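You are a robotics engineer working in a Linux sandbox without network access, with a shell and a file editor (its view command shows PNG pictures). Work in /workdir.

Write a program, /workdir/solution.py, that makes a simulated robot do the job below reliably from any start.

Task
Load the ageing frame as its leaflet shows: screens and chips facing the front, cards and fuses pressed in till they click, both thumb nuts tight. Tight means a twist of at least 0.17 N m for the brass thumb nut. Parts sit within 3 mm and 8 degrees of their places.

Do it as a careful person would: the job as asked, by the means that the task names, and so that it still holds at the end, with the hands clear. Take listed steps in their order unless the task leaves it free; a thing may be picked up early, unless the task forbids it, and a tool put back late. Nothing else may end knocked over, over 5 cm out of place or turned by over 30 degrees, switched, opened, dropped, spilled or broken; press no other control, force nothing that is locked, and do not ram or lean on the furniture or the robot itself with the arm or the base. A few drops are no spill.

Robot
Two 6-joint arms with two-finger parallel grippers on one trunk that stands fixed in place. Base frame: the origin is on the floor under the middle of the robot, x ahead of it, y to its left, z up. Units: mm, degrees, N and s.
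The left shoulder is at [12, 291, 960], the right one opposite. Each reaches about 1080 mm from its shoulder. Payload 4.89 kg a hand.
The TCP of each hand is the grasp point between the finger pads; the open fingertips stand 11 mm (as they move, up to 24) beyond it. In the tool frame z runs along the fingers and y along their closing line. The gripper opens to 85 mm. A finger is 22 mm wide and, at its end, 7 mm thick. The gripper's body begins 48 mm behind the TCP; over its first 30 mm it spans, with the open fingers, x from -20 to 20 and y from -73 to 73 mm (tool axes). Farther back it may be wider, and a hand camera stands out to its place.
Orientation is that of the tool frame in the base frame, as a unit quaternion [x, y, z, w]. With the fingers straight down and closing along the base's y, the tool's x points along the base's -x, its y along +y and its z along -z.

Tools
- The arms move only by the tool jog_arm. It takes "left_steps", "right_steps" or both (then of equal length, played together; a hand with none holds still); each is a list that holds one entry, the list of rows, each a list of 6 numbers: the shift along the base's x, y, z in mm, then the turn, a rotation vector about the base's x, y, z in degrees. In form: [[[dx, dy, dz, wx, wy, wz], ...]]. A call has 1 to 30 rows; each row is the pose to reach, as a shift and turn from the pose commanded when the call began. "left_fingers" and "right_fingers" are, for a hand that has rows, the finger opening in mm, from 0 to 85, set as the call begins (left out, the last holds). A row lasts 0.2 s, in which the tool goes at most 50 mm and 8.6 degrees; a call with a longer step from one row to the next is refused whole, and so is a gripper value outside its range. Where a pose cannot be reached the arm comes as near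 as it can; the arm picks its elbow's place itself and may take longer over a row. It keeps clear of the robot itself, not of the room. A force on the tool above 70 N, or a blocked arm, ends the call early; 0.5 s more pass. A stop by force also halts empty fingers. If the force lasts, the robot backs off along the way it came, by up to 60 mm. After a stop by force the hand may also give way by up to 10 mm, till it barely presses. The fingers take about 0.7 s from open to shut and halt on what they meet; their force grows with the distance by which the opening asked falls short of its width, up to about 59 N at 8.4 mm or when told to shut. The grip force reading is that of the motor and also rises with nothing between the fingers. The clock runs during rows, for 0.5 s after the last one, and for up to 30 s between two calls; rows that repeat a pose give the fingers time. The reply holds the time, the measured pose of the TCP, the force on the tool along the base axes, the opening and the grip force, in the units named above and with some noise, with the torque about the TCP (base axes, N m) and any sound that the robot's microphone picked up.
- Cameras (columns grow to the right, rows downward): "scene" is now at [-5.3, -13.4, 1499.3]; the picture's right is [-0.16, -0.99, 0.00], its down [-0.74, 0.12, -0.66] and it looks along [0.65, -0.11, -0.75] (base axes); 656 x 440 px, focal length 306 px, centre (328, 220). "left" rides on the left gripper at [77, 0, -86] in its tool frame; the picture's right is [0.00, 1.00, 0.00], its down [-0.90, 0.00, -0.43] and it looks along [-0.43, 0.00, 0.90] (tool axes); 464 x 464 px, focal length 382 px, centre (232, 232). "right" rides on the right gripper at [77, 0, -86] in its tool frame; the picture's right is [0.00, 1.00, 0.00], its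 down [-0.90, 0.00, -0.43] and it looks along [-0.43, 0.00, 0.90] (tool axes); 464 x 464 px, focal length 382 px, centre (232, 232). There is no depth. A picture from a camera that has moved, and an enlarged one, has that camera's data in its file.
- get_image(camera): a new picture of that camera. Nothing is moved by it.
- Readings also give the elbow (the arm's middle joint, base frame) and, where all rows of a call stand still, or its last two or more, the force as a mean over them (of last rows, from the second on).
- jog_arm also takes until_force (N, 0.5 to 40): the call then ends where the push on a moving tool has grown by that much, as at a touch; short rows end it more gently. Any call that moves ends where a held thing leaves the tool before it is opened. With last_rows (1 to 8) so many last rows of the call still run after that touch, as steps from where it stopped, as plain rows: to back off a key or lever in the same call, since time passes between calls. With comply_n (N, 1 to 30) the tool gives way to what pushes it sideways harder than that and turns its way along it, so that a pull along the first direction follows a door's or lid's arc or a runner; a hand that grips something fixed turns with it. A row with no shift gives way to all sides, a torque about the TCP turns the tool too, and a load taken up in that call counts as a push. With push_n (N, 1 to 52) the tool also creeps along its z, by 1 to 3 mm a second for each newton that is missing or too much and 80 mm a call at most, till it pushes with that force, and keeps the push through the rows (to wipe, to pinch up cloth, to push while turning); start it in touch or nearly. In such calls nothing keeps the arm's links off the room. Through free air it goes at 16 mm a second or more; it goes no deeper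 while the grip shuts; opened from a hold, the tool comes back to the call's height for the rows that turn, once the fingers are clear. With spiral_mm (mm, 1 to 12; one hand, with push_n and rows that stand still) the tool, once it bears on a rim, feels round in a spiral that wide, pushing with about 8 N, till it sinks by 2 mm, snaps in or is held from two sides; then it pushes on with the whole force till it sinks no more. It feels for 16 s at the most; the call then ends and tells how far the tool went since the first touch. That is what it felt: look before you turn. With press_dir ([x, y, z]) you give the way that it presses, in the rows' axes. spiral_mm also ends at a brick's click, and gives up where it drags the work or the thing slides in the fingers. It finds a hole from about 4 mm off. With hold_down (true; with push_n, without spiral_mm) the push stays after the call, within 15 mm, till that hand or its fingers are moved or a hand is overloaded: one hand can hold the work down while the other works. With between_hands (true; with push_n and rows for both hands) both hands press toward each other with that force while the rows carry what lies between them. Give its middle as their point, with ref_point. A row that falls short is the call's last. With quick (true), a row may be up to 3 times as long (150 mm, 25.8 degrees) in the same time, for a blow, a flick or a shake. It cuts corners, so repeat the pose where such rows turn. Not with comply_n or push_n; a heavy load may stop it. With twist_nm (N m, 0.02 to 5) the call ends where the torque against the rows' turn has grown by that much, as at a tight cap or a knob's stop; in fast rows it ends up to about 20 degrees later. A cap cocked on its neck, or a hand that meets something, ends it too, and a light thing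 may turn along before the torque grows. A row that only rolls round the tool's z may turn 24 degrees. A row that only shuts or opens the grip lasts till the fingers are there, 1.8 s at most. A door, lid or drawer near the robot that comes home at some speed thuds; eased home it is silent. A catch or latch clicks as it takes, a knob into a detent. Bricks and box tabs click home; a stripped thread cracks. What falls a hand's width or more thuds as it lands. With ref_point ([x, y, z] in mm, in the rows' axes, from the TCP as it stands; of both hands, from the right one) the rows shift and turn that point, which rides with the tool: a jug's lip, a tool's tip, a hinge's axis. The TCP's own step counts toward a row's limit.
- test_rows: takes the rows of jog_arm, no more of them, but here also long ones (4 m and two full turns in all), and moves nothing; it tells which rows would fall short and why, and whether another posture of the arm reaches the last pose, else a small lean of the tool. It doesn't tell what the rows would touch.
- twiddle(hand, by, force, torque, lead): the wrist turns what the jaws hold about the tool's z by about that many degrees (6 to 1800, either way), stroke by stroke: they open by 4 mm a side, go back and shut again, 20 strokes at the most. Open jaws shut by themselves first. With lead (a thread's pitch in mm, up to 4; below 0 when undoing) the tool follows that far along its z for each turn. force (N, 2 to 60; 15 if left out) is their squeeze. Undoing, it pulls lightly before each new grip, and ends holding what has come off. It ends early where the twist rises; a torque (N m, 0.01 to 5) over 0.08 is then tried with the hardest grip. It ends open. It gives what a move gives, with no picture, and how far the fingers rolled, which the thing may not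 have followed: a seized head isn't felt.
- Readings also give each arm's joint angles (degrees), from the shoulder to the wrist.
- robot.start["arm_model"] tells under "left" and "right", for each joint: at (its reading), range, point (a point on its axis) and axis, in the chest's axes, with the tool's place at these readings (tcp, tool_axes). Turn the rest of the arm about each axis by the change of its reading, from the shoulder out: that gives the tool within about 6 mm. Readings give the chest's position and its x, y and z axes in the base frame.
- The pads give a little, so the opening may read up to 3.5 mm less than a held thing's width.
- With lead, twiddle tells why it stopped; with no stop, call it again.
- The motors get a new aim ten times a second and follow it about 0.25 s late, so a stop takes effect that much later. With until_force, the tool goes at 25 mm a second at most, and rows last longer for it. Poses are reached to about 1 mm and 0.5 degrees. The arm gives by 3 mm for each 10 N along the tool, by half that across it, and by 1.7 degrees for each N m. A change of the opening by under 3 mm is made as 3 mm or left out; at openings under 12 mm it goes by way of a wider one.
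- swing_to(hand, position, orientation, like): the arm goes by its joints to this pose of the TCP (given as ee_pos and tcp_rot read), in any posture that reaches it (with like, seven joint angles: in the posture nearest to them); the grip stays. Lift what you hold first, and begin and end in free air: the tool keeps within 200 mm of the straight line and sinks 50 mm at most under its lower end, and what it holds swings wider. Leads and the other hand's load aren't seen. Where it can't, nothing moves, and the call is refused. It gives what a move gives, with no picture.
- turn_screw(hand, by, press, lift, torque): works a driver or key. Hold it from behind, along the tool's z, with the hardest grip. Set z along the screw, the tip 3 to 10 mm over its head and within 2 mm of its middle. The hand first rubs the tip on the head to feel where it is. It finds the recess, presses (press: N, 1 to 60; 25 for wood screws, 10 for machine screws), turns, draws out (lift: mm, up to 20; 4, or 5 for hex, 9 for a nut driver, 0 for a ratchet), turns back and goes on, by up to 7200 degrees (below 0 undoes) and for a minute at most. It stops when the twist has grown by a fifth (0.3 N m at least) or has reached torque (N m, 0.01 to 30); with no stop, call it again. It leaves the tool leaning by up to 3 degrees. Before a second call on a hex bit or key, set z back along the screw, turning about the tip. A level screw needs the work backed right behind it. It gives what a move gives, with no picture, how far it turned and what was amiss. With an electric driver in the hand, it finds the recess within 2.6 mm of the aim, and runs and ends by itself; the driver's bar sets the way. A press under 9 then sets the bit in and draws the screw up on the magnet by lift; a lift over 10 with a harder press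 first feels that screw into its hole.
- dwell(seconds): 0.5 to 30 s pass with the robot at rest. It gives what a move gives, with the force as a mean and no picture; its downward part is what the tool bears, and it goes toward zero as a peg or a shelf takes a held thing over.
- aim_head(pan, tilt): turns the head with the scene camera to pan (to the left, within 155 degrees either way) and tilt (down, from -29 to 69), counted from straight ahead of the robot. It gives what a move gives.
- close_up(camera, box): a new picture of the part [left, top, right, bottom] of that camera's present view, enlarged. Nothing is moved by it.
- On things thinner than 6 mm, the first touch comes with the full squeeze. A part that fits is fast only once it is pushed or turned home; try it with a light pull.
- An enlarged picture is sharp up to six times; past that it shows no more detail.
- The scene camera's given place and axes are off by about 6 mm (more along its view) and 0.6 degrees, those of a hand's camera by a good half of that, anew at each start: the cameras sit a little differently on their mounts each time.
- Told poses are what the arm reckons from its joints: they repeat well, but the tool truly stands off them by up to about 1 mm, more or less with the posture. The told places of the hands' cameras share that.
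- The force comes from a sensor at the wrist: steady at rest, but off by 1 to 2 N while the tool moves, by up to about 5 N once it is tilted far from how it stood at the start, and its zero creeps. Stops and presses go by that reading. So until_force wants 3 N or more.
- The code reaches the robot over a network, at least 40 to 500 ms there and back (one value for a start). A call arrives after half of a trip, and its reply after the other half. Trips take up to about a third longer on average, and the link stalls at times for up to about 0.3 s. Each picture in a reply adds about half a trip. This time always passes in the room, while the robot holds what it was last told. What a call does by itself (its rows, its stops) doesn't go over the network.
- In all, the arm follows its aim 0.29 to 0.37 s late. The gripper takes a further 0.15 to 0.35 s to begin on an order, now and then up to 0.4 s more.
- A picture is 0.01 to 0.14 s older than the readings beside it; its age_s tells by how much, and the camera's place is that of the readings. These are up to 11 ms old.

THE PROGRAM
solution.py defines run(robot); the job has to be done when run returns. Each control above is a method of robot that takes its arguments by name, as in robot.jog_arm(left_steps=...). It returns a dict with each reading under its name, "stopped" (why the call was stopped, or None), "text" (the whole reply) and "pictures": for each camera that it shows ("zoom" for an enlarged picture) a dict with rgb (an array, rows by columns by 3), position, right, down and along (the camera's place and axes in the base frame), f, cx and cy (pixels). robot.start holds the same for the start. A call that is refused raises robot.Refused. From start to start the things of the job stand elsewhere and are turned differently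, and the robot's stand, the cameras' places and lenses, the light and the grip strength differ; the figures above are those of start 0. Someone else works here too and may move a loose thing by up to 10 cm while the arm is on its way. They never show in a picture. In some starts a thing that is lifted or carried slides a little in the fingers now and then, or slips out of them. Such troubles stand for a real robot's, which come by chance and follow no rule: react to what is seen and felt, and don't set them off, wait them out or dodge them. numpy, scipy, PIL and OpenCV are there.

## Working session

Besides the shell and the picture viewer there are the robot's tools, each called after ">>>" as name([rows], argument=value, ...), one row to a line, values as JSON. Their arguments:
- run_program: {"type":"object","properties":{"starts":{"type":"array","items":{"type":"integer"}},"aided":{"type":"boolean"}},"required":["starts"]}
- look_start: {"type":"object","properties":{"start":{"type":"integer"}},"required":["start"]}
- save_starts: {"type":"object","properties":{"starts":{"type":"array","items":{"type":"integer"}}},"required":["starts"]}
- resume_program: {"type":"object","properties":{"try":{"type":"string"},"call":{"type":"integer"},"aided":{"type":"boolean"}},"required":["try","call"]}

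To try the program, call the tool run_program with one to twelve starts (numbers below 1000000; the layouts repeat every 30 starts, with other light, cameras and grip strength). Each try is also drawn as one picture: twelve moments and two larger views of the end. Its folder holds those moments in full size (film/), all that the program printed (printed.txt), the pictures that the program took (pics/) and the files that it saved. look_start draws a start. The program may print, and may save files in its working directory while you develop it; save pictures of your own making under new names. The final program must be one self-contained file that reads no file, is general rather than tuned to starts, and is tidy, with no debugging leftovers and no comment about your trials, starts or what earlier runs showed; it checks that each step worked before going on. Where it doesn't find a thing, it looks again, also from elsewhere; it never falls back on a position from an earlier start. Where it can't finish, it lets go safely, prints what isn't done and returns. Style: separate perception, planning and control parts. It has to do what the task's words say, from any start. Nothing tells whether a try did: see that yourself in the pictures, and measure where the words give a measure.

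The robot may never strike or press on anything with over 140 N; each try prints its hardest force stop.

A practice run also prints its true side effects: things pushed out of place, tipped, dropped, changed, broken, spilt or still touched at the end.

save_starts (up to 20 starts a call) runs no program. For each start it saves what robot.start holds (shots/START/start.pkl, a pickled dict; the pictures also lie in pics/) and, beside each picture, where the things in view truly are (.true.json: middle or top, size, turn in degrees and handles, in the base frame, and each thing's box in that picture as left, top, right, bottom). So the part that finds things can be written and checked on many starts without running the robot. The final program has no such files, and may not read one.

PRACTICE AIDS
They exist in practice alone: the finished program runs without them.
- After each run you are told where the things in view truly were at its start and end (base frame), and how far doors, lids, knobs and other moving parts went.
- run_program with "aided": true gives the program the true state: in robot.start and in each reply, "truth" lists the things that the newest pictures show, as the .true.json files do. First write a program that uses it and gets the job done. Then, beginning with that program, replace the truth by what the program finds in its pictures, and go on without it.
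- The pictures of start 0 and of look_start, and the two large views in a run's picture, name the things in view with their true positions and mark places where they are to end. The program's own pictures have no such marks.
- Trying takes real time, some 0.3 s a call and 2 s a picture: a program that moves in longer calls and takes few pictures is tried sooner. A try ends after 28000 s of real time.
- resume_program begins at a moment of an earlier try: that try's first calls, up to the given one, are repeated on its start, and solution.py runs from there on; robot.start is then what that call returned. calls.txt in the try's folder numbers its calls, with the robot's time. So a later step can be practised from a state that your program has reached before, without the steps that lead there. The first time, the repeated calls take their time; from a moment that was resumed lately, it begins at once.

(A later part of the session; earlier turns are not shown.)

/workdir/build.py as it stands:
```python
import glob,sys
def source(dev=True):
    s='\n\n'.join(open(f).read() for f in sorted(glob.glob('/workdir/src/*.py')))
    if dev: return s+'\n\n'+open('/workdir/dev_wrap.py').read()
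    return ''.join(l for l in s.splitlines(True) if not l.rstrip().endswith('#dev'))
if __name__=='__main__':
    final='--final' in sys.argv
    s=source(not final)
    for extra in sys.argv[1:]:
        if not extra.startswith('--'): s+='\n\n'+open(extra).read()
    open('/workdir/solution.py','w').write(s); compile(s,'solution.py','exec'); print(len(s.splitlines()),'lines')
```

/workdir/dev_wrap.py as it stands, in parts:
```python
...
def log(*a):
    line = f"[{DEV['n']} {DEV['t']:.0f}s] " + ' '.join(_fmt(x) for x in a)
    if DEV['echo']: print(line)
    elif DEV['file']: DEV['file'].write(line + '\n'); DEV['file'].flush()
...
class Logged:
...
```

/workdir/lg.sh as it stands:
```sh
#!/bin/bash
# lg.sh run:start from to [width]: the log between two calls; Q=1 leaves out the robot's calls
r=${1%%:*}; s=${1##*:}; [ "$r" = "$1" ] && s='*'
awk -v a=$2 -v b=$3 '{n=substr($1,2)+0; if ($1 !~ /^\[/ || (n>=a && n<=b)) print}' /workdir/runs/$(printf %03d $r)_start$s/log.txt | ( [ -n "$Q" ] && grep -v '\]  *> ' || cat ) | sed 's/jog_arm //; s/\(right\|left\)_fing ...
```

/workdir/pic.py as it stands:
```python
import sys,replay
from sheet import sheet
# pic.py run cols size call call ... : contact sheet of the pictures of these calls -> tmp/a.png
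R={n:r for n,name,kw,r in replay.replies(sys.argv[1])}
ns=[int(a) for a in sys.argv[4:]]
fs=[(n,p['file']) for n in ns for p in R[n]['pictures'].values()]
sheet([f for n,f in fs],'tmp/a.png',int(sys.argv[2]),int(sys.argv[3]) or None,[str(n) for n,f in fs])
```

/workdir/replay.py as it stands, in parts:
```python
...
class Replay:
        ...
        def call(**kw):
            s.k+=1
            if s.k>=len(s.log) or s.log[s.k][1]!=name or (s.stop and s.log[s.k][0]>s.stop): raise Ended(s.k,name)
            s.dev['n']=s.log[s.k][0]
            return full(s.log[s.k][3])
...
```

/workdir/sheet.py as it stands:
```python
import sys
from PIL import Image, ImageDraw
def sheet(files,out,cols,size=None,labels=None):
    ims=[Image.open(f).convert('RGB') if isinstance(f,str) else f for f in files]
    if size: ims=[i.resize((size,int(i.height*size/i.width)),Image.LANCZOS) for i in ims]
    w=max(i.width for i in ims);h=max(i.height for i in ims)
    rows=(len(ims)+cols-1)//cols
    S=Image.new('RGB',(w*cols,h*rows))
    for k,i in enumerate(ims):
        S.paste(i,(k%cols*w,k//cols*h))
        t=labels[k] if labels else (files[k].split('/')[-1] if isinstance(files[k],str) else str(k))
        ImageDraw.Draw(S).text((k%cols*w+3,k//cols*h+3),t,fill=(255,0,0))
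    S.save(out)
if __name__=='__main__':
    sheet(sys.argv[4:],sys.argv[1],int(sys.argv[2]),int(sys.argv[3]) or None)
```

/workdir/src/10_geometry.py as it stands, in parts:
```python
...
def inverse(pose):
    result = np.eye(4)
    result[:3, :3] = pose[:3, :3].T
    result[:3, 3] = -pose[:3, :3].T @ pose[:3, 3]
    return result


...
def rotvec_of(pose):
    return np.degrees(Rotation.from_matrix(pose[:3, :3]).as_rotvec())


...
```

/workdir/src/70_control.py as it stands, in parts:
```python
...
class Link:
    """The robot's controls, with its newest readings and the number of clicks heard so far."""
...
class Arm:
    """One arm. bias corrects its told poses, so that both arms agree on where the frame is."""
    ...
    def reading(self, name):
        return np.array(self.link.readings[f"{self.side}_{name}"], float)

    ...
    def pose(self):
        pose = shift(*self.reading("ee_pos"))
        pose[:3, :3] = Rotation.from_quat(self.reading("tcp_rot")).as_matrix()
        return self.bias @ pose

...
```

```bash
cd /workdir && ./lg.sh 14:9 0 500 200 | sed -n '/MOVE fuse 1/,/MOVE clamp/p' | grep -v 'as taken\|f:13\|f:85' | head -90
```

```text
[113 228s] MOVE fuse 1 seat right ((0, 0, 14), 0, 0, 4) 0.22 from [ 200.28 -138.11 -23.3 0. 0. 0.56]
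[115 234s] inspect fuse 0 [ 200.11 -139.44 -23.31 -0. -0. -0.2 ] moved [-1.06 -0.83 -0. -0. 0. -0.75] 1 144
[118 241s] > r 7 {until_force:5} [ 798.5 -424.7 785. ] F [ 0. -0.3 -0.2] M [ 0.04 -0.01 0. ] w 12.90 g 0 
[119 243s] > r 5 {until_force:4} [ 799.4 -425.2 778.3] F [ 0. -0.4 0.2] M [0.04 0. 0. ] w 12.90 g 0 
[120 245s] > r 1 {f:0} [ 799.4 -425.1 778.4] F [-0.3 -0.1 0. ] M [ 0.01 -0.03 0. ] w 5.20 g 65.80 
[120 245s] take False -0.67 5.20 [ 0.44 -0.38 -0.57] [-0.04 -0.11 -0.02]
[121 247s] > r 5 {} [ 799.3 -425.1 792.7] F [-0.3 -0.4 -0.6] M [ 0.05 -0.05 -0.01] w 5.20 g 66.10 
[122 250s] > r 10 {} [ 748.3 -147.3 817.1] F [-0.1 -0.5 -0.6] M [ 0.07 -0.02 -0.01] w 5.20 g 66.20 
[124 250s] in hand [-0.1 -0. 1.01 0. 0.74 -0. ] 0.90 21
[124 250s] frame as seen [-0.02 0.21 -0. ] 0.88 48
[125 253s] > r 2 {} [ 750.1 -145.8 813.9] F [-0.3 -0.2 -0.5] M [ 0.02 -0.03 0. ] w 5.20 g 66.20 
[126 255s] > r 3 {} [ 748.4 -146.7 813.1] F [-0.3 -0.3 -0.1] M [ 0.04 -0.04 -0.01] w 5.20 g 65.90 
[126 255s] above [-31.89 22.59 10.39 0.15 -0.05 0.15]
[127 257s] > r 14 {until_force:4} [ 748.8 -146.1 808.8] F [ 0.2 -0.2 -0.6] M [ 0.05 -0.05 -0.01] w 5.20 g 66 stopped in row 8 (right hand): touch
[127 257s] contact [-32.03 23.29 6.09 0.15 -0.05 0.15]
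[128 263s] > r 4 {push_n:10, , spiral_mm:2.50} [ 748.4 -146.6 807.7] F [ 0.3 -0.7 -1. ] M [-0.01 0. 0.01] w 5.20 g 65.90 the right tool went since the first touch: [-0.7, -0.4, -0.6] | stopped in row 
[128 263s] spiral [-31.94 23.33 5. 1.29 -0.08 -0.25]
[129 265s] > r 4 {push_n:25, } [ 748.5 -146.9 806.5] F [-6.6 -2.3 23.3] M [-0.05 0.17 0. ] w 5.20 g 65.70 
[129 265s] push 25 [-31.6 23.21 3.8 1.33 -0.18 -0.21]
[130 267s] > r 4 {push_n:50, } [ 749.2 -147.3 801.7] F [-9.7 -4.6 46.3] M [-0.04 0.39 0.01] w 5.20 g 65.50 heard: snap
[130 267s] push 50 [-30.84 23.48 -1. 1.44 -0.14 -0.25]
[132 272s] > r 6 {} [ 747.4 -147.7 803.2] F [-0.1 0. -0.2] M [ 0. 0. -0.02] w 12.90 g 0.10 
[134 274s] seated [-31.2 23.32 0.66 0.04 -0.86 0.05] 1 (([-31.2 22.7 10.23], (769, 789), -45, 0))
[134 274s] MOVE fuse 2 seat right ((0, 0, 14), 0, 0, 4) 0.22 from [ 200.31 -104.16 -23.3 0. 0. 0.71]
[136 277s] inspect fuse 0 [ 199.86 -105.54 -23.31 -0. -0. -0.14] moved [-1.3 -0.66 -0.01 -0. 0. -0.85] 1 144
[139 284s] > r 6 {until_force:5} [ 822.4 -400.6 786. ] F [-0.3 -0.6 -0.3] M [ 0.09 -0.03 0. ] w 12.60 g 0.20 
[140 286s] > r 5 {until_force:4} [ 822.8 -401.3 778.4] F [-0.4 0.1 -0.3] M [-0.02 -0.03 0.01] w 12.60 g 0.10 
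[141 288s] > r 1 {f:0} [ 822.8 -401.2 778.4] F [-0.5 0.1 -0.5] M [-0.01 -0.05 0. ] w 5.20 g 65.90 
[141 288s] take False -0.57 5.20 [ 0.45 0.07 -0.57] [-0.06 0.15 -0.08]
[142 290s] > r 5 {} [ 822.3 -400.9 792.6] F [-0.2 -0.3 -0.6] M [ 0.03 -0.02 -0.01] w 5.20 g 66.40 
[143 293s] > r 9 {} [ 780.6 -178.1 816.7] F [ 0. -0.6 -0.4] M [0.08 0. 0. ] w 5.20 g 66.40 
[145 293s] in hand [-0.72 -0. 0.71 -0. 0.86 0. ] 1 19
[145 293s] frame as seen [-0.01 -0.18 0. ] 0.88 48
[146 296s] > r 2 {} [ 779.8 -176.8 814.1] F [ 0. 0.4 -0.4] M [-0.06 0.01 0.02] w 5.20 g 66.20 
[147 297s] > r 3 {} [ 780. -176.9 811.9] F [ 0.1 -0.1 -0.2] M [-0.01 0.02 0. ] w 5.20 g 66.20 
[147 297s] above [12.42 23.51 9.5 0.29 0.01 0.25]
[148 300s] > r 13 {until_force:4} [ 779.7 -177.5 808.4] F [ 0.1 -0.3 0.5] M [ 0.02 -0.02 -0.01] w 5.20 g 65.80 stopped in row 8 (right hand): touch
[148 300s] contact [12.63 22.87 6. 0.29 0.01 0.25]
[149 306s] > r 4 {push_n:10, , spiral_mm:2.50} [ 779.3 -177.7 807.5] F [ 0.4 0.5 -0.1] M [-0.02 0.03 -0.02] w 5.20 g 66 the right tool went since the first touch: [-0.6, -0.8, -0.5] | stopped in row 4
[149 306s] spiral [12.59 23.08 5.11 1.35 -0.17 0.16]
[150 308s] > r 4 {push_n:25, } [ 779.4 -177.8 805.1] F [-5.8 -1.6 21.4] M [-0.05 0.09 -0.02] w 5.20 g 66.30 
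[150 308s] push 25 [12.78 22.95 2.71 1.14 -0.25 0.16]
[151 310s] > r 4 {push_n:50, } [ 779.8 -177.8 801.7] F [-9.8 -4.2 46.3] M [ 0.01 0.44 -0.02] w 5.20 g 66 heard: snap
[151 310s] push 50 [13.14 23.41 -0.69 1.44 -0.38 0.16]
[153 314s] > r 6 {} [ 778.9 -178. 803.1] F [-0.6 -0.1 -0.5] M [ 0. -0.08 -0.01] w 12.90 g 0.10 
[155 317s] seated [12.83 23.13 0.65 0.07 -0.87 0.09] 1 (([12.64 22.56 10.23], (769, 789), -45, 0))
[155 317s] MOVE fuse 3 seat right ((0, 0, 14), 0, 0, 4) 0.22 from [200.31 -70.23 -23.3 0. 0. 0.64]
[157 320s] inspect fuse 0 [200.23 -71.56 -23.31 -0. -0. -0.01] moved [-1. -0.88 -0. -0. 0. -0.64] 1 146
[160 327s] > r 7 {until_force:5} [ 846.6 -377.1 784.3] F [ 0.1 -0.4 0. ] M [0.03 0.04 0.01] w 13.70 g 0 
[161 329s] > r 4 {until_force:4} [ 846.8 -376.8 779.8] F [ 0.2 -0.4 -0.2] M [0.04 0.04 0.01] w 13.70 g 0 
[162 330s] > r 1 {f:0} [ 846.8 -376.8 779.9] F [ 0.3 -0.5 -0.2] M [0.07 0.05 0. ] w 5.20 g 66.10 
[162 330s] take False 0.83 5.20 [-0.09 -0.16 0.93] [-0.11 0.04 0.26]
[163 332s] > r 5 {} [ 846.7 -377. 793.6] F [-0.2 -0.2 -0.7] M [ 0.01 -0.02 -0.02] w 5.20 g 66.10 
[164 335s] > r 7 {} [ 811. -208. 817.9] F [-0.1 -0.6 -0.7] M [ 0.06 -0.02 0. ] w 5.20 g 66.20 
[166 335s] in hand [-0.21 -0. 0.63 0. 0.84 0. ] 1 20
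[166 335s] frame as seen [-0.04 -0.31 0.01] 0.76 50
[167 338s] > r 2 {} [ 810.9 -208. 815.9] F [-0.1 -0.4 -0.4] M [0.04 0. 0.01] w 5.20 g 66.20 
[168 340s] > r 3 {} [ 811.2 -207.8 813.3] F [ 0.1 -0.6 -0.3] M [0.07 0.02 0. ] w 5.20 g 65.80 
[168 340s] above [56.22 23.35 9.47 -0.1 0.22 0.14]
[169 342s] > r 13 {until_force:4} [ 811.2 -208.1 810.5] F [-0.3 -0.7 0.1] M [ 0. -0.03 -0.01] w 5.20 g 66.40 stopped in row 6 (right hand): touch
[169 342s] contact [56.5 23.16 6.67 -0.06 0.11 0.15]
[170 348s] > r 4 {push_n:10, , spiral_mm:2.50} [ 810. -208.5 809. ] F [ 0.7 -0.2 0. ] M [ 0.05 -0.02 -0.03] w 5.20 g 66.20 the right tool went since the first touch: [-0.8, -0.6, -0.4] | stopped in ro
[170 348s] spiral [56.17 22.74 5.18 1.1 -0.28 0.15]
[171 350s] > r 4 {push_n:25, } [ 810.6 -208.4 807. ] F [-6.4 -1.5 22. ] M [-0.03 0.18 -0.03] w 5.20 g 66.10 
[171 350s] push 25 [56.56 23.33 3.18 1.25 -0.34 0.16]
[172 352s] > r 4 {push_n:50, } [ 810.7 -208.8 802.9] F [-11.7 -3.3 48.7] M [-0.09 0.35 -0.02] w 5.20 g 65.90 heard: snap
[172 352s] push 50 [57.07 23.1 -0.91 1.23 -0.6 0.15]
[174 356s] > r 6 {} [ 809.9 -209.8 802.1] F [-0.4 -0.4 -0.7] M [ 0.04 -0.04 -0.01] w 12.90 g 0 
[176 358s] seated [56.94 22.94 0.75 0.01 -0.91 0.09] 1 (([56.48 22.42 10.23], (769, 788), -45, 0))
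[176 358s] MOVE fuse 4 seat right ((0, 0, 14), 0, 0, 4) 0.22 from [200.31 -36.37 -23.3 0. 0. 1.04]
[178 362s] inspect fuse 0 [200.26 -37.55 -23.31 -0. -0. -0.03] moved [-0.87 -0.8 -0.01 -0. 0. -1.07] 0.99 144
[181 368s] > r 7 {until_force:5} [ 871. -352.5 784.9] F [-0.3 -0.2 0. ] M [ 0.02 -0.01 0.01] w 13.30 g 0 
[182 370s] > r 4 {until_force:4} [ 871.2 -353.7 779. ] F [-0.7 -0.5 -0.2] M [ 0.05 -0.09 0.01] w 13.30 g 0 
[183 372s] > r 1 {f:0} [ 871.1 -353.6 779. ] F [-0.6 -0.3 -0.2] M [ 0.02 -0.07 0.01] w 5.20 g 66.30 
[183 372s] take False 0.03 5.20 [0.77 0.25 0.04] [-0.09 -0.21 -0.19]
[184 374s] > r 5 {} [ 871.1 -353.4 793.4] F [ 0. -0.5 -0.8] M [ 0.05 0.02 -0.01] w 5.20 g 66.20 
[185 376s] > r 6 {} [ 842.7 -239.6 817.2] F [-0.4 -0.7 -0.2] M [ 0.08 -0.02 0. ] w 5.20 g 66.10 
[187 376s] in hand [-0.73 -0. 0.28 -0. 0.62 0. ] 1 19
[187 376s] frame as seen [-0.02 -0.33 0.01] 0.80 50
[188 379s] > r 2 {} [ 842.6 -239.8 814.2] F [-0.4 -0.3 -0.1] M [ 0.05 -0.05 0.01] w 5.20 g 65.90 
[189 381s] > r 3 {} [ 842.8 -238.5 812.2] F [-0.2 -0.5 -0.3] M [ 0.06 -0.01 0.01] w 5.20 g 65.90 
[189 381s] above [100. 23.85 9.62 -0.08 0.01 0.14]
[190 383s] > r 13 {until_force:4} [ 841.7 -239. 809.9] F [-0.3 -1.1 -0.1] M [0.07 0.01 0. ] w 5.20 g 65.50 stopped in row 6 (right hand): touch
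[190 383s] contact [99.57 22.72 7.32 -0.08 0.01 0.14]
[191 389s] > r 4 {push_n:10, , spiral_mm:2.50} [ 841.3 -239.7 808.3] F [ 0.9 -0.3 0. ] M [ 0.14 0. -0.02] w 5.20 g 66.20 the right tool went since the first touch: [-0.7, -0.7, -0.5] | stopped in row 
[191 389s] spiral [99.89 22.58 5.73 0.99 -0.18 0.15]
[192 391s] > r 4 {push_n:25, } [ 841.5 -239.6 807.3] F [-7. -1.7 24.5] M [ 0.08 0.22 -0.02] w 5.20 g 65.90 
[192 391s] push 25 [100.02 22.81 4.73 1.03 -0.28 0.15]
[193 393s] > r 4 {push_n:50, } [ 842.5 -240.3 802.4] F [-9.9 -2.7 44.2] M [ 0.03 0.4 -0.01] w 5.20 g 66 heard: snap
[193 393s] push 50 [101.26 23.11 -0.17 1.18 -0.34 0.15]
```

```bash
cd /workdir && ./lg.sh 15:21 0 500 220 | sed -n '/MOVE driver card 4/,$p' | head -70
```

```text
[93 151s] MOVE driver card 4 (rest, [212.77 18.8 -23.94 0. 0. 0. ]) right ((0, 0, 39), -90, 28, 4) 15.19 from [210.62 152.21 -23.99 1.22 0.02 0.38]
[94 160s] > r 30 {f:85} [ 999. -191.6 882.8] F [-1. 0.1 -0.1] M [ 0.04 -0.15 -0.11] w 84.80 g 0.10 
[95 162s] > r 8 {f:85} [1021.8 -216.2 844.6] F [-0.8 -0.8 -0.3] M [ 0.16 -0.14 -0.08] w 84.80 g 0.10 
[96 162s] inspect green driver card 0 [213.46 153.29 -23.98 1.3 0.02 0.04] moved [ 2.77 -1.24 0.01 0.06 -0.06 -0.34] 1 156
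[97 164s] > r 2 {f:42} [1043.1 -198.4 827.4] F [-0.7 -0.1 -0.2] M [ 0.09 -0.12 -0.12] w 42 g 0.20 
[98 165s] > r 1 {f:42} [1043.1 -198.3 827.5] F [-0.6 -0.2 -0.2] M [ 0.09 -0.09 -0.1 ] w 42 g 0 
[99 167s] > r 7 {until_force:5} [1043.7 -198.3 803.5] F [-0.8 -0.3 0.8] M [ 0.05 -0.08 -0.09] w 42 g 0 
[100 169s] > r 7 {until_force:4} [1043.5 -198.1 796.7] F [-0.7 -0.3 0. ] M [ 0.09 -0.11 -0.08] w 42 g 0.10 
[101 171s] > r 1 {f:0} [1043. -197.9 797.2] F [ 0.6 -0.2 0.6] M [ 0.15 -0.22 -0.1 ] w 34 g 58 
[101 171s] take False -0.42 34 [-0.06 0.36 0.06] [ 0.54 0.15 -0.2 ]
[102 172s] > r 5 {} [1042.9 -197.7 810.5] F [-1. -0.2 -0.5] M [ 0.1 -0.17 -0.13] w 34 g 58.40 
[103 175s] > r 5 {} [ 950. -291.7 813.6] F [-0.6 -0.1 -0.2] M [ 0.06 -0.09 -0.1 ] w 34 g 58.20 
[105 175s] as taken [ 0.18 -0.01 0.13 0.1 0.24 -0.11] 0.69 144
[105 175s] in hand [-1.11 0. 0.45 0.18 -7.32 -0.26] 0.85 137
[106 177s] > r 3 {} [ 946.8 -293.4 810.5] F [-1. -0.4 -0.1] M [ 0.09 -0.12 -0.14] w 34 g 58.10 
[107 179s] > r 3 {} [ 946.9 -293.3 807.5] F [-1.2 -0.5 -0.2] M [ 0.13 -0.16 -0.14] w 34 g 57.70 
[107 179s] above [212.37 18.1 -13.65 0.12 0. 0.25]
[108 182s] > r 14 {until_force:4} [ 947.9 -293.2 795.7] F [-1.4 -0.4 2.8] M [ 0.12 -0.19 -0.12] w 34 g 58 
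[108 182s] contact [213.26 18.73 -25.48 -0.04 -0.21 -0.13]
[109 184s] > r 1 {f:42} [ 947.7 -292.9 793.9] F [-0.9 -0.3 -0.1] M [ 0.08 -0.13 -0.14] w 42 g 0.10 
[110 185s] > r 6 {} [ 947.7 -293.1 818.9] F [-0.9 -0.5 -0.2] M [ 0.12 -0.12 -0.13] w 42 g 0.10 
[110 185s] MOVE driver card 4 seat right ((0, 0, 39), 0, 0, 4.50) 0.27 from [213.26 18.73 -25.48 -0.04 -0.21 -0.13]
[111 189s] > r 14 {f:85} [ 954.3 -286.4 853.3] F [ 0.1 0.1 -0.3] M [ 0.01 0.02 -0.03] w 85.20 g 0.10 
[112 189s] inspect green driver card 0 [214.29 21.93 -25.48 0.37 -0.21 -0.73] moved [ 2.99 1.55 0. 0.29 -0.29 -0.59] 0.27 162
[116 189s] found green driver card [200.51 -4.54 15.05] -45.46 0.99 score 0.52 0.29
[116 189s] MISHAP driver card 4 it isn't there any more
[117 195s] > r 18 {} [ 380.2 -399.9 1099.5] F [ 0.4 -0.1 0. ] M [ 0.04 0.06 -0.02] w 85.20 g 0 
[121 195s] found green driver card [170.24 -30.57 15.05] -44.79 0.24 score 0.73 0.04
[121 195s] found green driver card [173.52 -4.68 15.05] -45.15 0.03 score 0.62 0.31
[121 195s] search (green driver card) [220. 110. -28.]
[122 201s] > r 16 {f:85} [ 898.9 -178.6 976.5] F [-0.7 0.2 -0.3] M [-0.01 -0.12 -0.04] w 85.20 g 0 
[126 201s] search (green driver card) [ 220. -110. -28.]
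[127 204s] > r 5 {f:85} [ 807.6 -322.6 997.3] F [0.7 0. 0.1] M [ 0.01 0.11 -0.01] w 85.20 g 0 
[131 204s] found green driver card [195.95 -20.24 15.05] -44.87 0.02 score 0.68 0.09
[131 204s] found green driver card [198.74 2.45 15.05] -45.41 0.02 score 0.61 0.27
[131 204s] search (green driver card) [-20. 110. -28.]
[132 207s] > r 9 {f:85} [791.9 3.7 996.3] F [ 0.5 -0.3 0. ] M [ 0.07 0.08 -0.03] w 85.20 g 0.10 
[136 207s] found green driver card [168.85 4.68 15.05] -44.85 0.01 score 0.57 0.24
[136 207s] search (green driver card) [ -20. -110. -28.]
[137 210s] > r 7 {f:85} [ 637.2 -153. 997.2] F [ 0.6 0. -0.4] M [ 0.01 0.1 -0.02] w 85.20 g 0.10 
[141 210s] found green driver card [167.67 -20.37 15.05] -44.97 0.33 score 0.66 0.15
[141 210s] found green driver card [174.57 1.8 15.05] -45.26 0.04 score 0.54 0.24
[141 210s] search (green driver card) [-260. 110. -28.]
[142 213s] > r 9 {f:85} [622.5 172.1 997.3] F [0.3 0.1 0. ] M [ 0.01 0.04 -0.01] w 85.20 g 0 
[146 213s] search (green driver card) [-260. -110. -28.]
[147 216s] > r 6 {f:85} [467.6 17. 997.1] F [0.4 0.2 0.7] M [-0.02 0.06 -0.01] w 85.20 g 0.10 
[151 216s] search (green driver card) [220. 110. -28.]
[152 220s] > r 14 {f:85} [ 899.3 -301. 969.9] F [-0.8 0.4 -0.2] M [-0.04 -0.11 -0.07] w 85.20 g 0.10 
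[156 220s] found green driver card [208.92 -23.26 15.05] -44.85 0.01 score 0.70 0.05
[156 220s] found green driver card [211.71 -0.53 15.05] -45.29 0.31 score 0.72 0.38
[156 220s] MOVE driver card 4 seat right ((0, 0, 39), 0, 0, 4.50) 0.27 from [211.73 -0.74 -24. -0.31 -0.03 -0.41]
[157 225s] > r 13 {f:85} [ 939.9 -298.8 854.2] F [ 0.2 -0.2 0. ] M [ 0.03 0.03 -0.02] w 85.20 g 0.10 
[158 225s] inspect green driver card 0 [211.73 -0.74 -24. -0.31 -0.03 -0.41] moved [ 0. -0. 0. 0. -0. 0.] 0 178
[162 225s] found green driver card [201.57 -8.66 15.05] -45.56 0.34 score 0.52 0.32
[162 225s] found green driver card [203.86 11.85 15.05] -45.64 0.14 score 0.50 0.28
[162 225s] MISHAP driver card 4 it isn't there any more
[163 231s] > r 17 {} [ 380. -399.9 1099.8] F [ 0.5 0. -0.2] M [ 0.01 0.09 -0.02] w 85.20 g 0 
[167 231s] found green driver card [170.24 -30.57 15.05] -44.95 0.14 score 0.73 0.19
[167 231s] found green driver card [178.52 -5.76 15.05] -44.95 0.05 score 0.62 0.26
[167 231s] search (green driver card) [ 220. -110. -28.]
[168 237s] > r 12 {f:85} [ 807.3 -323. 996.7] F [ 0.4 -0.3 -0.5] M [ 0.05 0.07 -0.02] w 85.20 g 0.10 
[172 237s] found green driver card [196.09 -20.52 15.05] -44.93 0.07 score 0.67 0.09
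[172 237s] found green driver card [195.61 2.54 15.05] -45.47 0.03 score 0.62 0.37
[172 237s] search (green driver card) [220. 110. -28.]
[173 240s] > r 5 {f:85} [ 898.6 -178.7 976.6] F [-0.6 -0.2 -0.5] M [ 0.07 -0.1 -0.04] w 85.20 g 0.10 
[177 240s] search (green driver card) [ -20. -110. -28.]
[178 243s] > r 7 {f:85} [ 637.3 -152.5 997.2] F [ 0.9 -0.3 -0.1] M [ 0.04 0.12 -0.03] w 85.20 g 0.10 
[182 243s] found green driver card [166.9 -19.3 15.05] -44.97 0.27 score 0.65 0.20
[182 243s] found green driver card [174.73 2.95 15.05] -45.15 0.03 score 0.53 0.22
[182 243s] search (green driver card) [-20. 110. -28.]
```

```bash
cd /workdir && python3 pic.py 15:21 2 600 96 104 105 112
```

```text
(no output)
```

View /workdir/tmp/a.png

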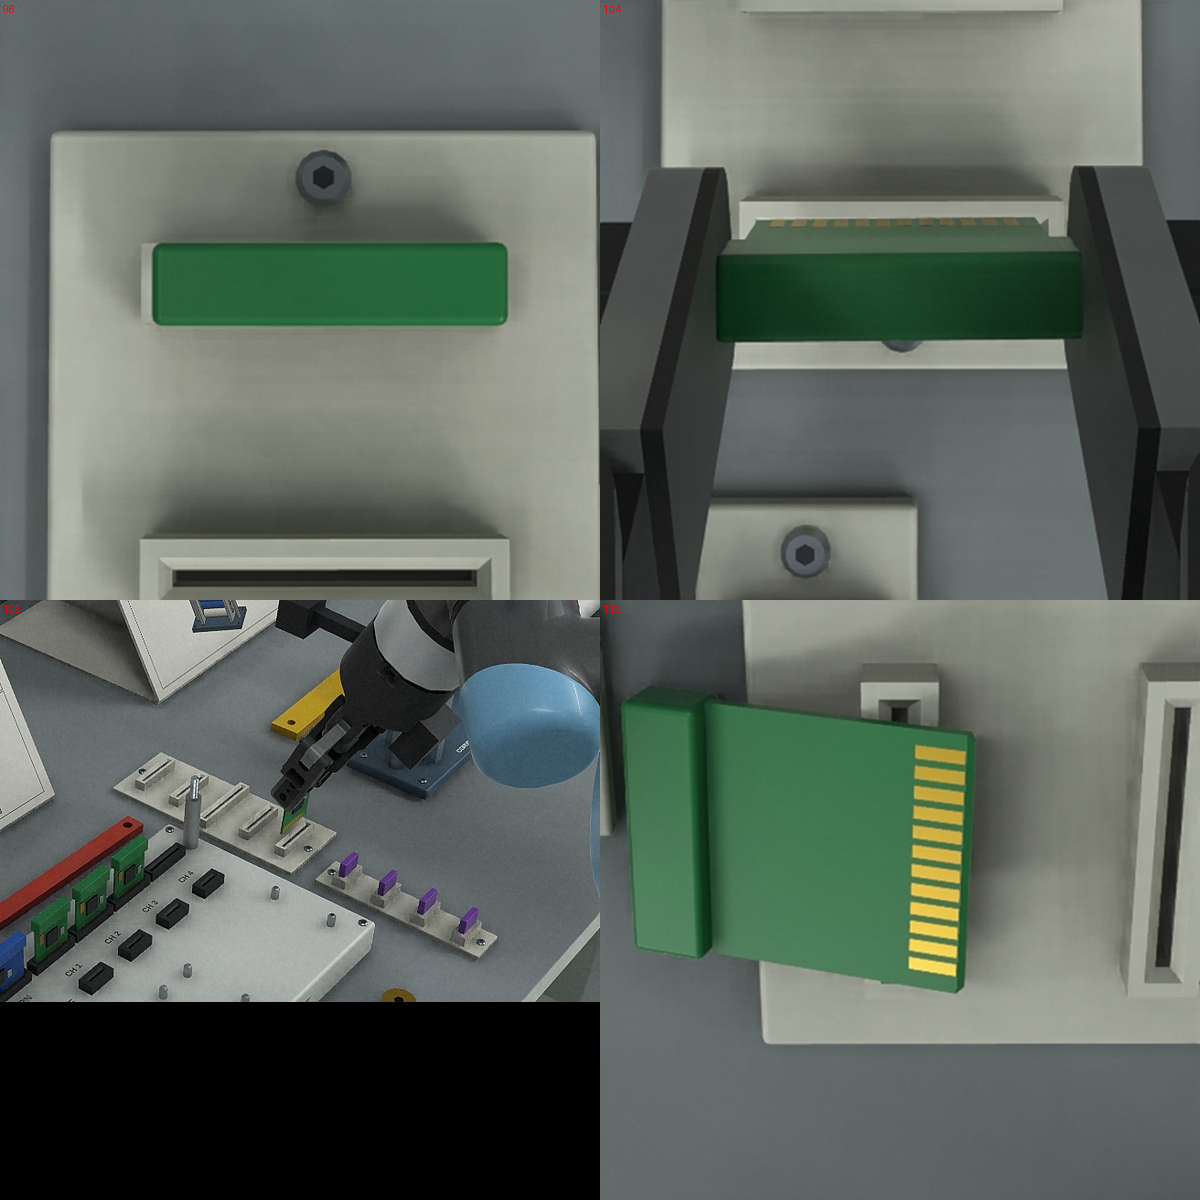

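```bash
cd /workdir && cat > tmp/exp1.py <<'EOF'
def run(robot):
    robot = Logged(robot)
    link = Link(robot); arm = Arm(link, 'right')
    def rows(rs, **o):
        return link.call('jog_arm', right_steps=[[list(map(float, r)) for r in rs]], **o)
    rows([[0,0,10,0,0,0],[0,0,20,0,0,0],[0,0,30,0,0,0],[0,0,30,0,0,0]])
    base = arm.pose.copy(); cmd = np.zeros(3)
    def rep(tag): log(tag, 'cmd', cmd, 'err', arm.pose[:3,3]-base[:3,3]-cmd, 'rot', rotvec_of(arm.pose@inverse(base)), 'joints', arm.reading('joint angles'))
    for step, n, k in ((1,1,10),(1,2,6),(0.5,1,8)):
        for i in range(k):
            rows([[0,0,-step*(j+1)/n,0,0,0] for j in range(n)]); cmd = cmd + (0,0,-step); rep(f'down {step} {n}')
    rows([[0,0,10,0,0,0],[0,0,20,0,0,0],[0,0,20,0,0,0]]); cmd = cmd + (0,0,20); rep('up')
    for axis in (0,1):
        for s in (0.3,)*6+(-0.3,)*6:
            d = np.zeros(6); d[axis] = s
            rows([d]); cmd = cmd + d[:3]; rep(f'side {axis}')
    for i in range(4):
        rows([[0,0,-(j+1)*0.5,0,0,0] for j in range(8)]); cmd = cmd + (0,0,-4); rep('slow 4')
EOF
python3 build.py tmp/exp1.py; cat runs/015_start0/calls.txt | sed -n '120,127p' | cut -c1-150
```

```text
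1838 lines
120 204.4 s jog_arm
121 206.2 s jog_arm
122 208.9 s jog_arm
123 209.1 s close_up
124 209.4 s close_up
125 211.2 s jog_arm
126 212.6 s jog_arm
127 214.1 s jog_arm
```

>>> resume_program(try="015_start0", call=124, aided=true)

```text
start 0: the program ran to its end; ended at 273 s after 54 calls; force stops 0; side effects: ag fuse3 is still touched; picture: runs/016_start0/film.png
truly, at the start (base frame, mm): brown module cradle middle [517.0, -243.0, 766.0], turned 160.0 degrees; burn-in display middle [423.0, -120.0, 774.0], turned -45.0 degrees; brown module cradle middle [563.0, 57.0, 766.0], turned -47.0 degrees; burn-in display middle [447.0, -96.0, 774.0], turned -45.0 degrees; brown module cradle middle [671.0, 185.0, 766.0], turned 90.0 degrees; burn-in display middle [471.0, -72.0, 774.0], turned -45.0 degrees; brown module cradle middle [643.0, 98.0, 766.0], turned -47.0 degrees; burn-in display middle [495.0, -48.0, 774.0], turned -45.0 degrees; red clamp bar middle [767.0, -87.0, 744.0], turned -46.0 degrees; purple blade fuse middle [693.0, -394.0, 743.0], turned 154.0 degrees; green driver card middle [848.0, -323.0, 766.0], turned -45.0 degrees; purple blade fuse middle [779.0, -467.0, 743.0], turned -172.0 degrees; green driver card middle [872.0, -299.0, 766.0], turned -45.0 degrees; purple blade fuse middle [757.0, -383.0, 747.0], turned -42.0 degrees; green driver card middle [920.0, -251.0, 766.0], turned -45.0 degrees; purple blade fuse middle [800.0, -353.0, 755.0], turned -45.0 degrees
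truly, at the end (base frame, mm): brown module cradle middle [517.0, -243.0, 766.0], turned 160.0 degrees; burn-in display middle [423.0, -120.0, 774.0], turned -45.0 degrees; brown module cradle middle [563.0, 57.0, 766.0], turned -47.0 degrees; burn-in display middle [447.0, -96.0, 774.0], turned -45.0 degrees; brown module cradle middle [671.0, 185.0, 766.0], turned 90.0 degrees; burn-in display middle [471.0, -72.0, 774.0], turned -45.0 degrees; brown module cradle middle [643.0, 98.0, 766.0], turned -47.0 degrees; burn-in display middle [495.0, -48.0, 774.0], turned -45.0 degrees; red clamp bar middle [767.0, -87.0, 744.0], turned -46.0 degrees; green driver card middle [800.0, -212.0, 790.0], turned -45.0 degrees; green driver card middle [706.0, -118.0, 790.0], turned -45.0 degrees; purple blade fuse middle [678.0, -146.0, 808.0], turned -45.0 degrees; green driver card middle [737.0, -149.0, 790.0], turned -44.0 degrees; blue pattern card middle [667.0, -79.0, 790.0], turned -45.0 degrees; brass thumb nut middle [607.0, -329.0, 747.0], turned -52.0 degrees; brass thumb nut middle [662.0, -353.0, 747.0], turned -70.0 degrees
```

```bash
cd /workdir && Q=1 ./lg.sh 16:0 0 500 170
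```

```text
[2 212s] down 1 1 cmd [ 0. 0. -1.] err [-0.3 0.1 -0.3] rot [0. 0. 0.] joints [ 12.4 34.5 0. 90.2 124.4 89.8 57.2]
[3 213s] down 1 1 cmd [ 0. 0. -2.] err [-0.3 0. -0.1] rot [0. 0. 0.] joints [ 12.4 34.6 0. 90.2 124.5 89.8 57.2]
[4 214s] down 1 1 cmd [ 0. 0. -3.] err [-0.1 0.1 0. ] rot [0. 0. 0.] joints [ 12.4 34.6 0. 90.2 124.7 89.8 57.2]
[5 215s] down 1 1 cmd [ 0. 0. -4.] err [-0.2 0.3 0. ] rot [0. 0. 0.] joints [ 12.4 34.7 0. 90.3 124.8 89.8 57.2]
[6 216s] down 1 1 cmd [ 0. 0. -5.] err [-0.2 0.1 -0.1] rot [0. 0. 0.] joints [ 12.4 34.8 0. 90.3 124.9 89.8 57.2]
[7 217s] down 1 1 cmd [ 0. 0. -6.] err [-0.3 0.1 -0.1] rot [0. 0. 0.] joints [ 12.4 34.9 0. 90.4 125. 89.8 57.2]
[8 218s] down 1 1 cmd [ 0. 0. -7.] err [-0.1 0. -0.1] rot [0. 0. 0.] joints [ 12.4 35. 0. 90.4 125.1 89.8 57.2]
[9 219s] down 1 1 cmd [ 0. 0. -8.] err [-0.2 0.2 -0.1] rot [0. 0. 0.] joints [ 12.4 35. 0. 90.4 125.2 89.8 57.2]
[10 220s] down 1 1 cmd [ 0. 0. -9.] err [-0.1 0.2 -0.1] rot [0. 0. 0.] joints [ 12.4 35.1 0. 90.5 125.4 89.8 57.2]
[11 221s] down 1 1 cmd [ 0. 0. -10.] err [-0.3 0.1 -0.2] rot [0. 0. 0.] joints [ 12.4 35.2 0. 90.5 125.5 89.8 57.2]
[12 223s] down 1 2 cmd [ 0. 0. -11.] err [-0.1 0.2 -0.1] rot [0. 0. 0.] joints [ 12.4 35.3 0. 90.6 125.6 89.8 57.2]
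[13 224s] down 1 2 cmd [ 0. 0. -12.] err [-0.2 0.2 -0.3] rot [0. 0. 0.] joints [ 12.4 35.4 0. 90.6 125.7 89.8 57.2]
[14 225s] down 1 2 cmd [ 0. 0. -13.] err [-0.3 0.1 -0.2] rot [0. 0. 0.] joints [ 12.4 35.4 0. 90.7 125.9 89.8 57.2]
[15 226s] down 1 2 cmd [ 0. 0. -14.] err [-0.2 0.3 -0.3] rot [0. 0. 0.] joints [ 12.4 35.5 0. 90.7 126. 89.8 57.2]
[16 228s] down 1 2 cmd [ 0. 0. -15.] err [-0.2 0.1 -0.3] rot [0. 0. 0.] joints [ 12.4 35.6 0. 90.7 126.1 89.8 57.2]
[17 229s] down 1 2 cmd [ 0. 0. -16.] err [-0.3 0.4 -0.3] rot [0. 0. 0.] joints [ 12.4 35.7 0. 90.8 126.2 89.8 57.2]
[18 230s] down 0.5 1 cmd [ 0. 0. -16.5] err [-0.2 0.3 0.3] rot [0. 0. 0.] joints [ 12.4 35.7 0. 90.8 126.2 89.8 57.2]
[19 231s] down 0.5 1 cmd [ 0. 0. -17.] err [-0.3 0.2 -0.4] rot [0. 0. 0.] joints [ 12.4 35.8 0. 90.8 126.3 89.8 57.2]
[20 232s] down 0.5 1 cmd [ 0. 0. -17.5] err [-0.2 0.1 0.2] rot [0. 0. 0.] joints [ 12.4 35.8 0. 90.8 126.3 89.8 57.2]
[21 233s] down 0.5 1 cmd [ 0. 0. -18.] err [-0.3 0.3 -0.2] rot [0. 0. 0.] joints [ 12.4 35.8 0. 90.9 126.5 89.8 57.2]
[22 234s] down 0.5 1 cmd [ 0. 0. -18.5] err [-0.3 0.2 0.4] rot [0. 0. 0.] joints [ 12.4 35.8 0. 90.8 126.5 89.8 57.2]
[23 235s] down 0.5 1 cmd [ 0. 0. -19.] err [-0.2 0.1 -0.3] rot [0. 0. 0.] joints [ 12.4 35.9 0. 90.9 126.6 89.8 57.2]
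[24 236s] down 0.5 1 cmd [ 0. 0. -19.5] err [-0.2 0.1 0.2] rot [0. 0. 0.] joints [ 12.4 35.9 0. 90.9 126.6 89.8 57.2]
[25 237s] down 0.5 1 cmd [ 0. 0. -20.] err [-0.3 0.3 -0.2] rot [0. 0. 0.] joints [ 12.4 36. 0. 90.9 126.7 89.8 57.2]
[26 238s] up cmd [0. 0. 0.] err [-0.5 0.4 0.3] rot [0. 0. 0.] joints [ 12.4 34.4 0. 90.1 124.2 89.8 57.2]
[27 240s] side 0 cmd [0.3 0. 0. ] err [-0.8 0.4 0.2] rot [0. 0. 0.] joints [ 12.4 34.4 0. 90.1 124.3 89.8 57.2]
[28 240s] side 0 cmd [0.6 0. 0. ] err [0. 0.1 0. ] rot [0. 0. 0.] joints [ 12.4 34.5 0. 89.9 124.2 89.8 57.2]
[29 242s] side 0 cmd [0.9 0. 0. ] err [-0.3 0.1 0. ] rot [0. 0. 0.] joints [ 12.4 34.5 0. 89.9 124.2 89.8 57.2]
[30 243s] side 0 cmd [1.2 0. 0. ] err [-0.6 0.1 0. ] rot [0. 0. 0.] joints [ 12.4 34.5 0. 89.9 124.2 89.8 57.2]
[31 244s] side 0 cmd [1.5 0. 0. ] err [ 0.1 -0.2 0. ] rot [0. 0. 0.] joints [ 12.3 34.6 0. 89.8 124.1 89.8 57.1]
[32 245s] side 0 cmd [1.8 0. 0. ] err [-0.2 -0.2 0. ] rot [0. 0. 0.] joints [ 12.4 34.6 0. 89.8 124.1 89.8 57.1]
[33 246s] side 0 cmd [1.5 0. 0. ] err [ 0.1 -0.2 0. ] rot [0. 0. 0.] joints [ 12.4 34.6 0. 89.8 124.1 89.8 57.1]
[34 247s] side 0 cmd [1.2 0. 0. ] err [ 0.4 -0.2 0. ] rot [0. 0. 0.] joints [ 12.4 34.6 0. 89.8 124.1 89.8 57.1]
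[35 248s] side 0 cmd [0.9 0. 0. ] err [-0.2 -0.1 -0.1] rot [0. 0. 0.] joints [ 12.4 34.5 0. 90. 124.2 89.8 57.2]
[36 249s] side 0 cmd [0.6 0. 0. ] err [ 0.1 -0.1 -0.1] rot [0. 0. 0.] joints [ 12.4 34.5 0. 90. 124.2 89.8 57.2]
[37 250s] side 0 cmd [0.3 0. 0. ] err [ 0.4 -0.1 -0.1] rot [0. 0. 0.] joints [ 12.4 34.5 0. 90. 124.2 89.8 57.2]
[38 251s] side 0 cmd [-0. 0. 0.] err [-0.1 0.3 0. ] rot [0. 0. 0.] joints [ 12.4 34.4 0. 90.1 124.3 89.8 57.2]
[39 252s] side 1 cmd [-0. 0.3 0. ] err [ 0. -0.1 -0.1] rot [0. 0. 0.] joints [ 12.4 34.4 0. 90.1 124.3 89.8 57.2]
[40 253s] side 1 cmd [-0. 0.6 0. ] err [-0.1 -0.4 -0.1] rot [0. 0. 0.] joints [ 12.4 34.4 0. 90.1 124.3 89.8 57.2]
[41 254s] side 1 cmd [-0. 0.9 0. ] err [0. 0.3 0.2] rot [0. 0. 0.] joints [ 12.5 34.5 0. 90. 124.2 89.8 57.3]
[42 255s] side 1 cmd [-0. 1.2 0. ] err [ 0. -0. 0.2] rot [0. 0. 0.] joints [ 12.5 34.5 0. 90. 124.2 89.8 57.3]
[43 256s] side 1 cmd [-0. 1.5 0. ] err [ 0. -0.3 0.2] rot [0. 0. 0.] joints [ 12.5 34.5 0. 90. 124.2 89.8 57.3]
[44 257s] side 1 cmd [-0. 1.8 0. ] err [0.2 0.6 0. ] rot [0. 0. 0.] joints [ 12.6 34.5 0. 89.9 124.2 89.8 57.4]
[45 258s] side 1 cmd [-0. 1.5 0. ] err [-0.2 -0.2 0.1] rot [0. 0. 0.] joints [ 12.5 34.5 0. 90. 124.2 89.8 57.3]
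[46 259s] side 1 cmd [-0. 1.2 0. ] err [-0.2 0.1 0.1] rot [0. 0. 0.] joints [ 12.5 34.5 0. 90. 124.2 89.8 57.3]
[47 260s] side 1 cmd [-0. 0.9 0. ] err [-0.2 0.4 0.1] rot [0. 0. 0.] joints [ 12.5 34.5 0. 90. 124.2 89.8 57.3]
[48 261s] side 1 cmd [-0. 0.6 0. ] err [-0.2 0.7 0.1] rot [0. 0. 0.] joints [ 12.5 34.5 0. 90. 124.2 89.8 57.3]
[49 262s] side 1 cmd [-0. 0.3 0. ] err [-0.1 -0.1 0. ] rot [0. 0. 0.] joints [ 12.4 34.4 0. 90.1 124.3 89.8 57.2]
[50 263s] side 1 cmd [-0. -0. 0.] err [-0.1 0.2 0. ] rot [0. 0. 0.] joints [ 12.4 34.4 0. 90.1 124.3 89.8 57.2]
[51 266s] slow 4 cmd [-0. -0. -4.] err [0. 0.3 0.4] rot [0. 0. 0.] joints [ 12.4 34.7 0. 90.2 124.7 89.8 57.2]
[52 268s] slow 4 cmd [-0. -0. -8.] err [0. 0.4 0.3] rot [0. 0. 0.] joints [ 12.4 35. 0. 90.4 125.2 89.8 57.2]
[53 271s] slow 4 cmd [ -0. -0. -12.] err [-0.2 0.3 -0.3] rot [0. 0. 0.] joints [ 12.4 35.4 0. 90.6 125.7 89.8 57.2]
[54 273s] slow 4 cmd [ -0. -0. -16.] err [-0.1 0.3 0.1] rot [0. 0. 0.] joints [ 12.4 35.7 0. 90.7 126.2 89.8 57.2]
```

```bash
cd /workdir && cat > tmp/exp1.py <<'EOF'
def run(robot):
    robot = Logged(robot)
    link = Link(robot); arm = Arm(link, 'right')
    def rows(rs, **o):
        return link.call('jog_arm', right_steps=[[list(map(float, r)) for r in rs]], **o)
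    rows([[0,0,10,0,0,0],[0,0,20,0,0,0],[0,0,30,0,0,0],[0,0,30,0,0,0]])
    base = arm.pose.copy(); cmd = np.zeros(6)
    def rep(tag): log(tag, 'cmd', cmd, 'got', arm.pose[:3,3]-base[:3,3], rotvec_of(arm.pose@inverse(base)))
    for axis, s, n in ((1,0.15,16),(1,-0.15,16),(3,0.1,10),(3,-0.1,10)):
        for i in range(n):
            d = np.zeros(6); d[axis] = s
            rows([d,d]); cmd = cmd + d; rep(f'side')
    rng = np.random.default_rng(0)
    for i in range(12):
        far = np.r_[rng.normal(0,10,2), 20, rng.normal(0,2,3)]
        d = np.r_[0, 0.2, 0, 0,0,0] if i >= 4 else np.zeros(6)
        rows([far, far, d+[0,0,8,0,0,0], d+[0,0,4,0,0,0], d, d]); cmd = cmd + d; rep('return')
EOF
python3 build.py tmp/exp1.py
```

```text
1837 lines
```

>>> resume_program(try="015_start0", call=124, aided=true)

```text
start 0: the program ran to its end; ended at 300 s after 65 calls; force stops 0; side effects: ag fuse3 is still touched; picture: runs/017_start0/film.png
truly, at the start (base frame, mm): brown module cradle middle [517.0, -243.0, 766.0], turned 160.0 degrees; burn-in display middle [423.0, -120.0, 774.0], turned -45.0 degrees; brown module cradle middle [563.0, 57.0, 766.0], turned -47.0 degrees; burn-in display middle [447.0, -96.0, 774.0], turned -45.0 degrees; brown module cradle middle [671.0, 185.0, 766.0], turned 90.0 degrees; burn-in display middle [471.0, -72.0, 774.0], turned -45.0 degrees; brown module cradle middle [643.0, 98.0, 766.0], turned -47.0 degrees; burn-in display middle [495.0, -48.0, 774.0], turned -45.0 degrees; red clamp bar middle [767.0, -87.0, 744.0], turned -46.0 degrees; purple blade fuse middle [693.0, -394.0, 743.0], turned 154.0 degrees; green driver card middle [848.0, -323.0, 766.0], turned -45.0 degrees; purple blade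 fuse middle [779.0, -467.0, 743.0], turned -172.0 degrees; green driver card middle [872.0, -299.0, 766.0], turned -45.0 degrees; purple blade fuse middle [757.0, -383.0, 747.0], turned -42.0 degrees; green driver card middle [920.0, -251.0, 766.0], turned -45.0 degrees; purple blade fuse middle [800.0, -353.0, 755.0], turned -45.0 degrees
truly, at the end (base frame, mm): brown module cradle middle [517.0, -243.0, 766.0], turned 160.0 degrees; burn-in display middle [423.0, -120.0, 774.0], turned -45.0 degrees; brown module cradle middle [563.0, 57.0, 766.0], turned -47.0 degrees; burn-in display middle [447.0, -96.0, 774.0], turned -45.0 degrees; brown module cradle middle [671.0, 185.0, 766.0], turned 90.0 degrees; burn-in display middle [471.0, -72.0, 774.0], turned -45.0 degrees; brown module cradle middle [643.0, 98.0, 766.0], turned -47.0 degrees; burn-in display middle [495.0, -48.0, 774.0], turned -45.0 degrees; red clamp bar middle [767.0, -87.0, 744.0], turned -46.0 degrees; green driver card middle [800.0, -212.0, 790.0], turned -45.0 degrees; green driver card middle [769.0, -180.0, 790.0], turned -45.0 degrees; green driver card middle [706.0, -118.0, 790.0], turned -45.0 degrees; purple blade fuse middle [678.0, -144.0, 824.0], turned -45.0 degrees; green driver card middle [737.0, -149.0, 790.0], turned -44.0 degrees; blue pattern card middle [667.0, -79.0, 790.0], turned -45.0 degrees; brass thumb nut middle [607.0, -329.0, 747.0], turned -52.0 degrees
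```

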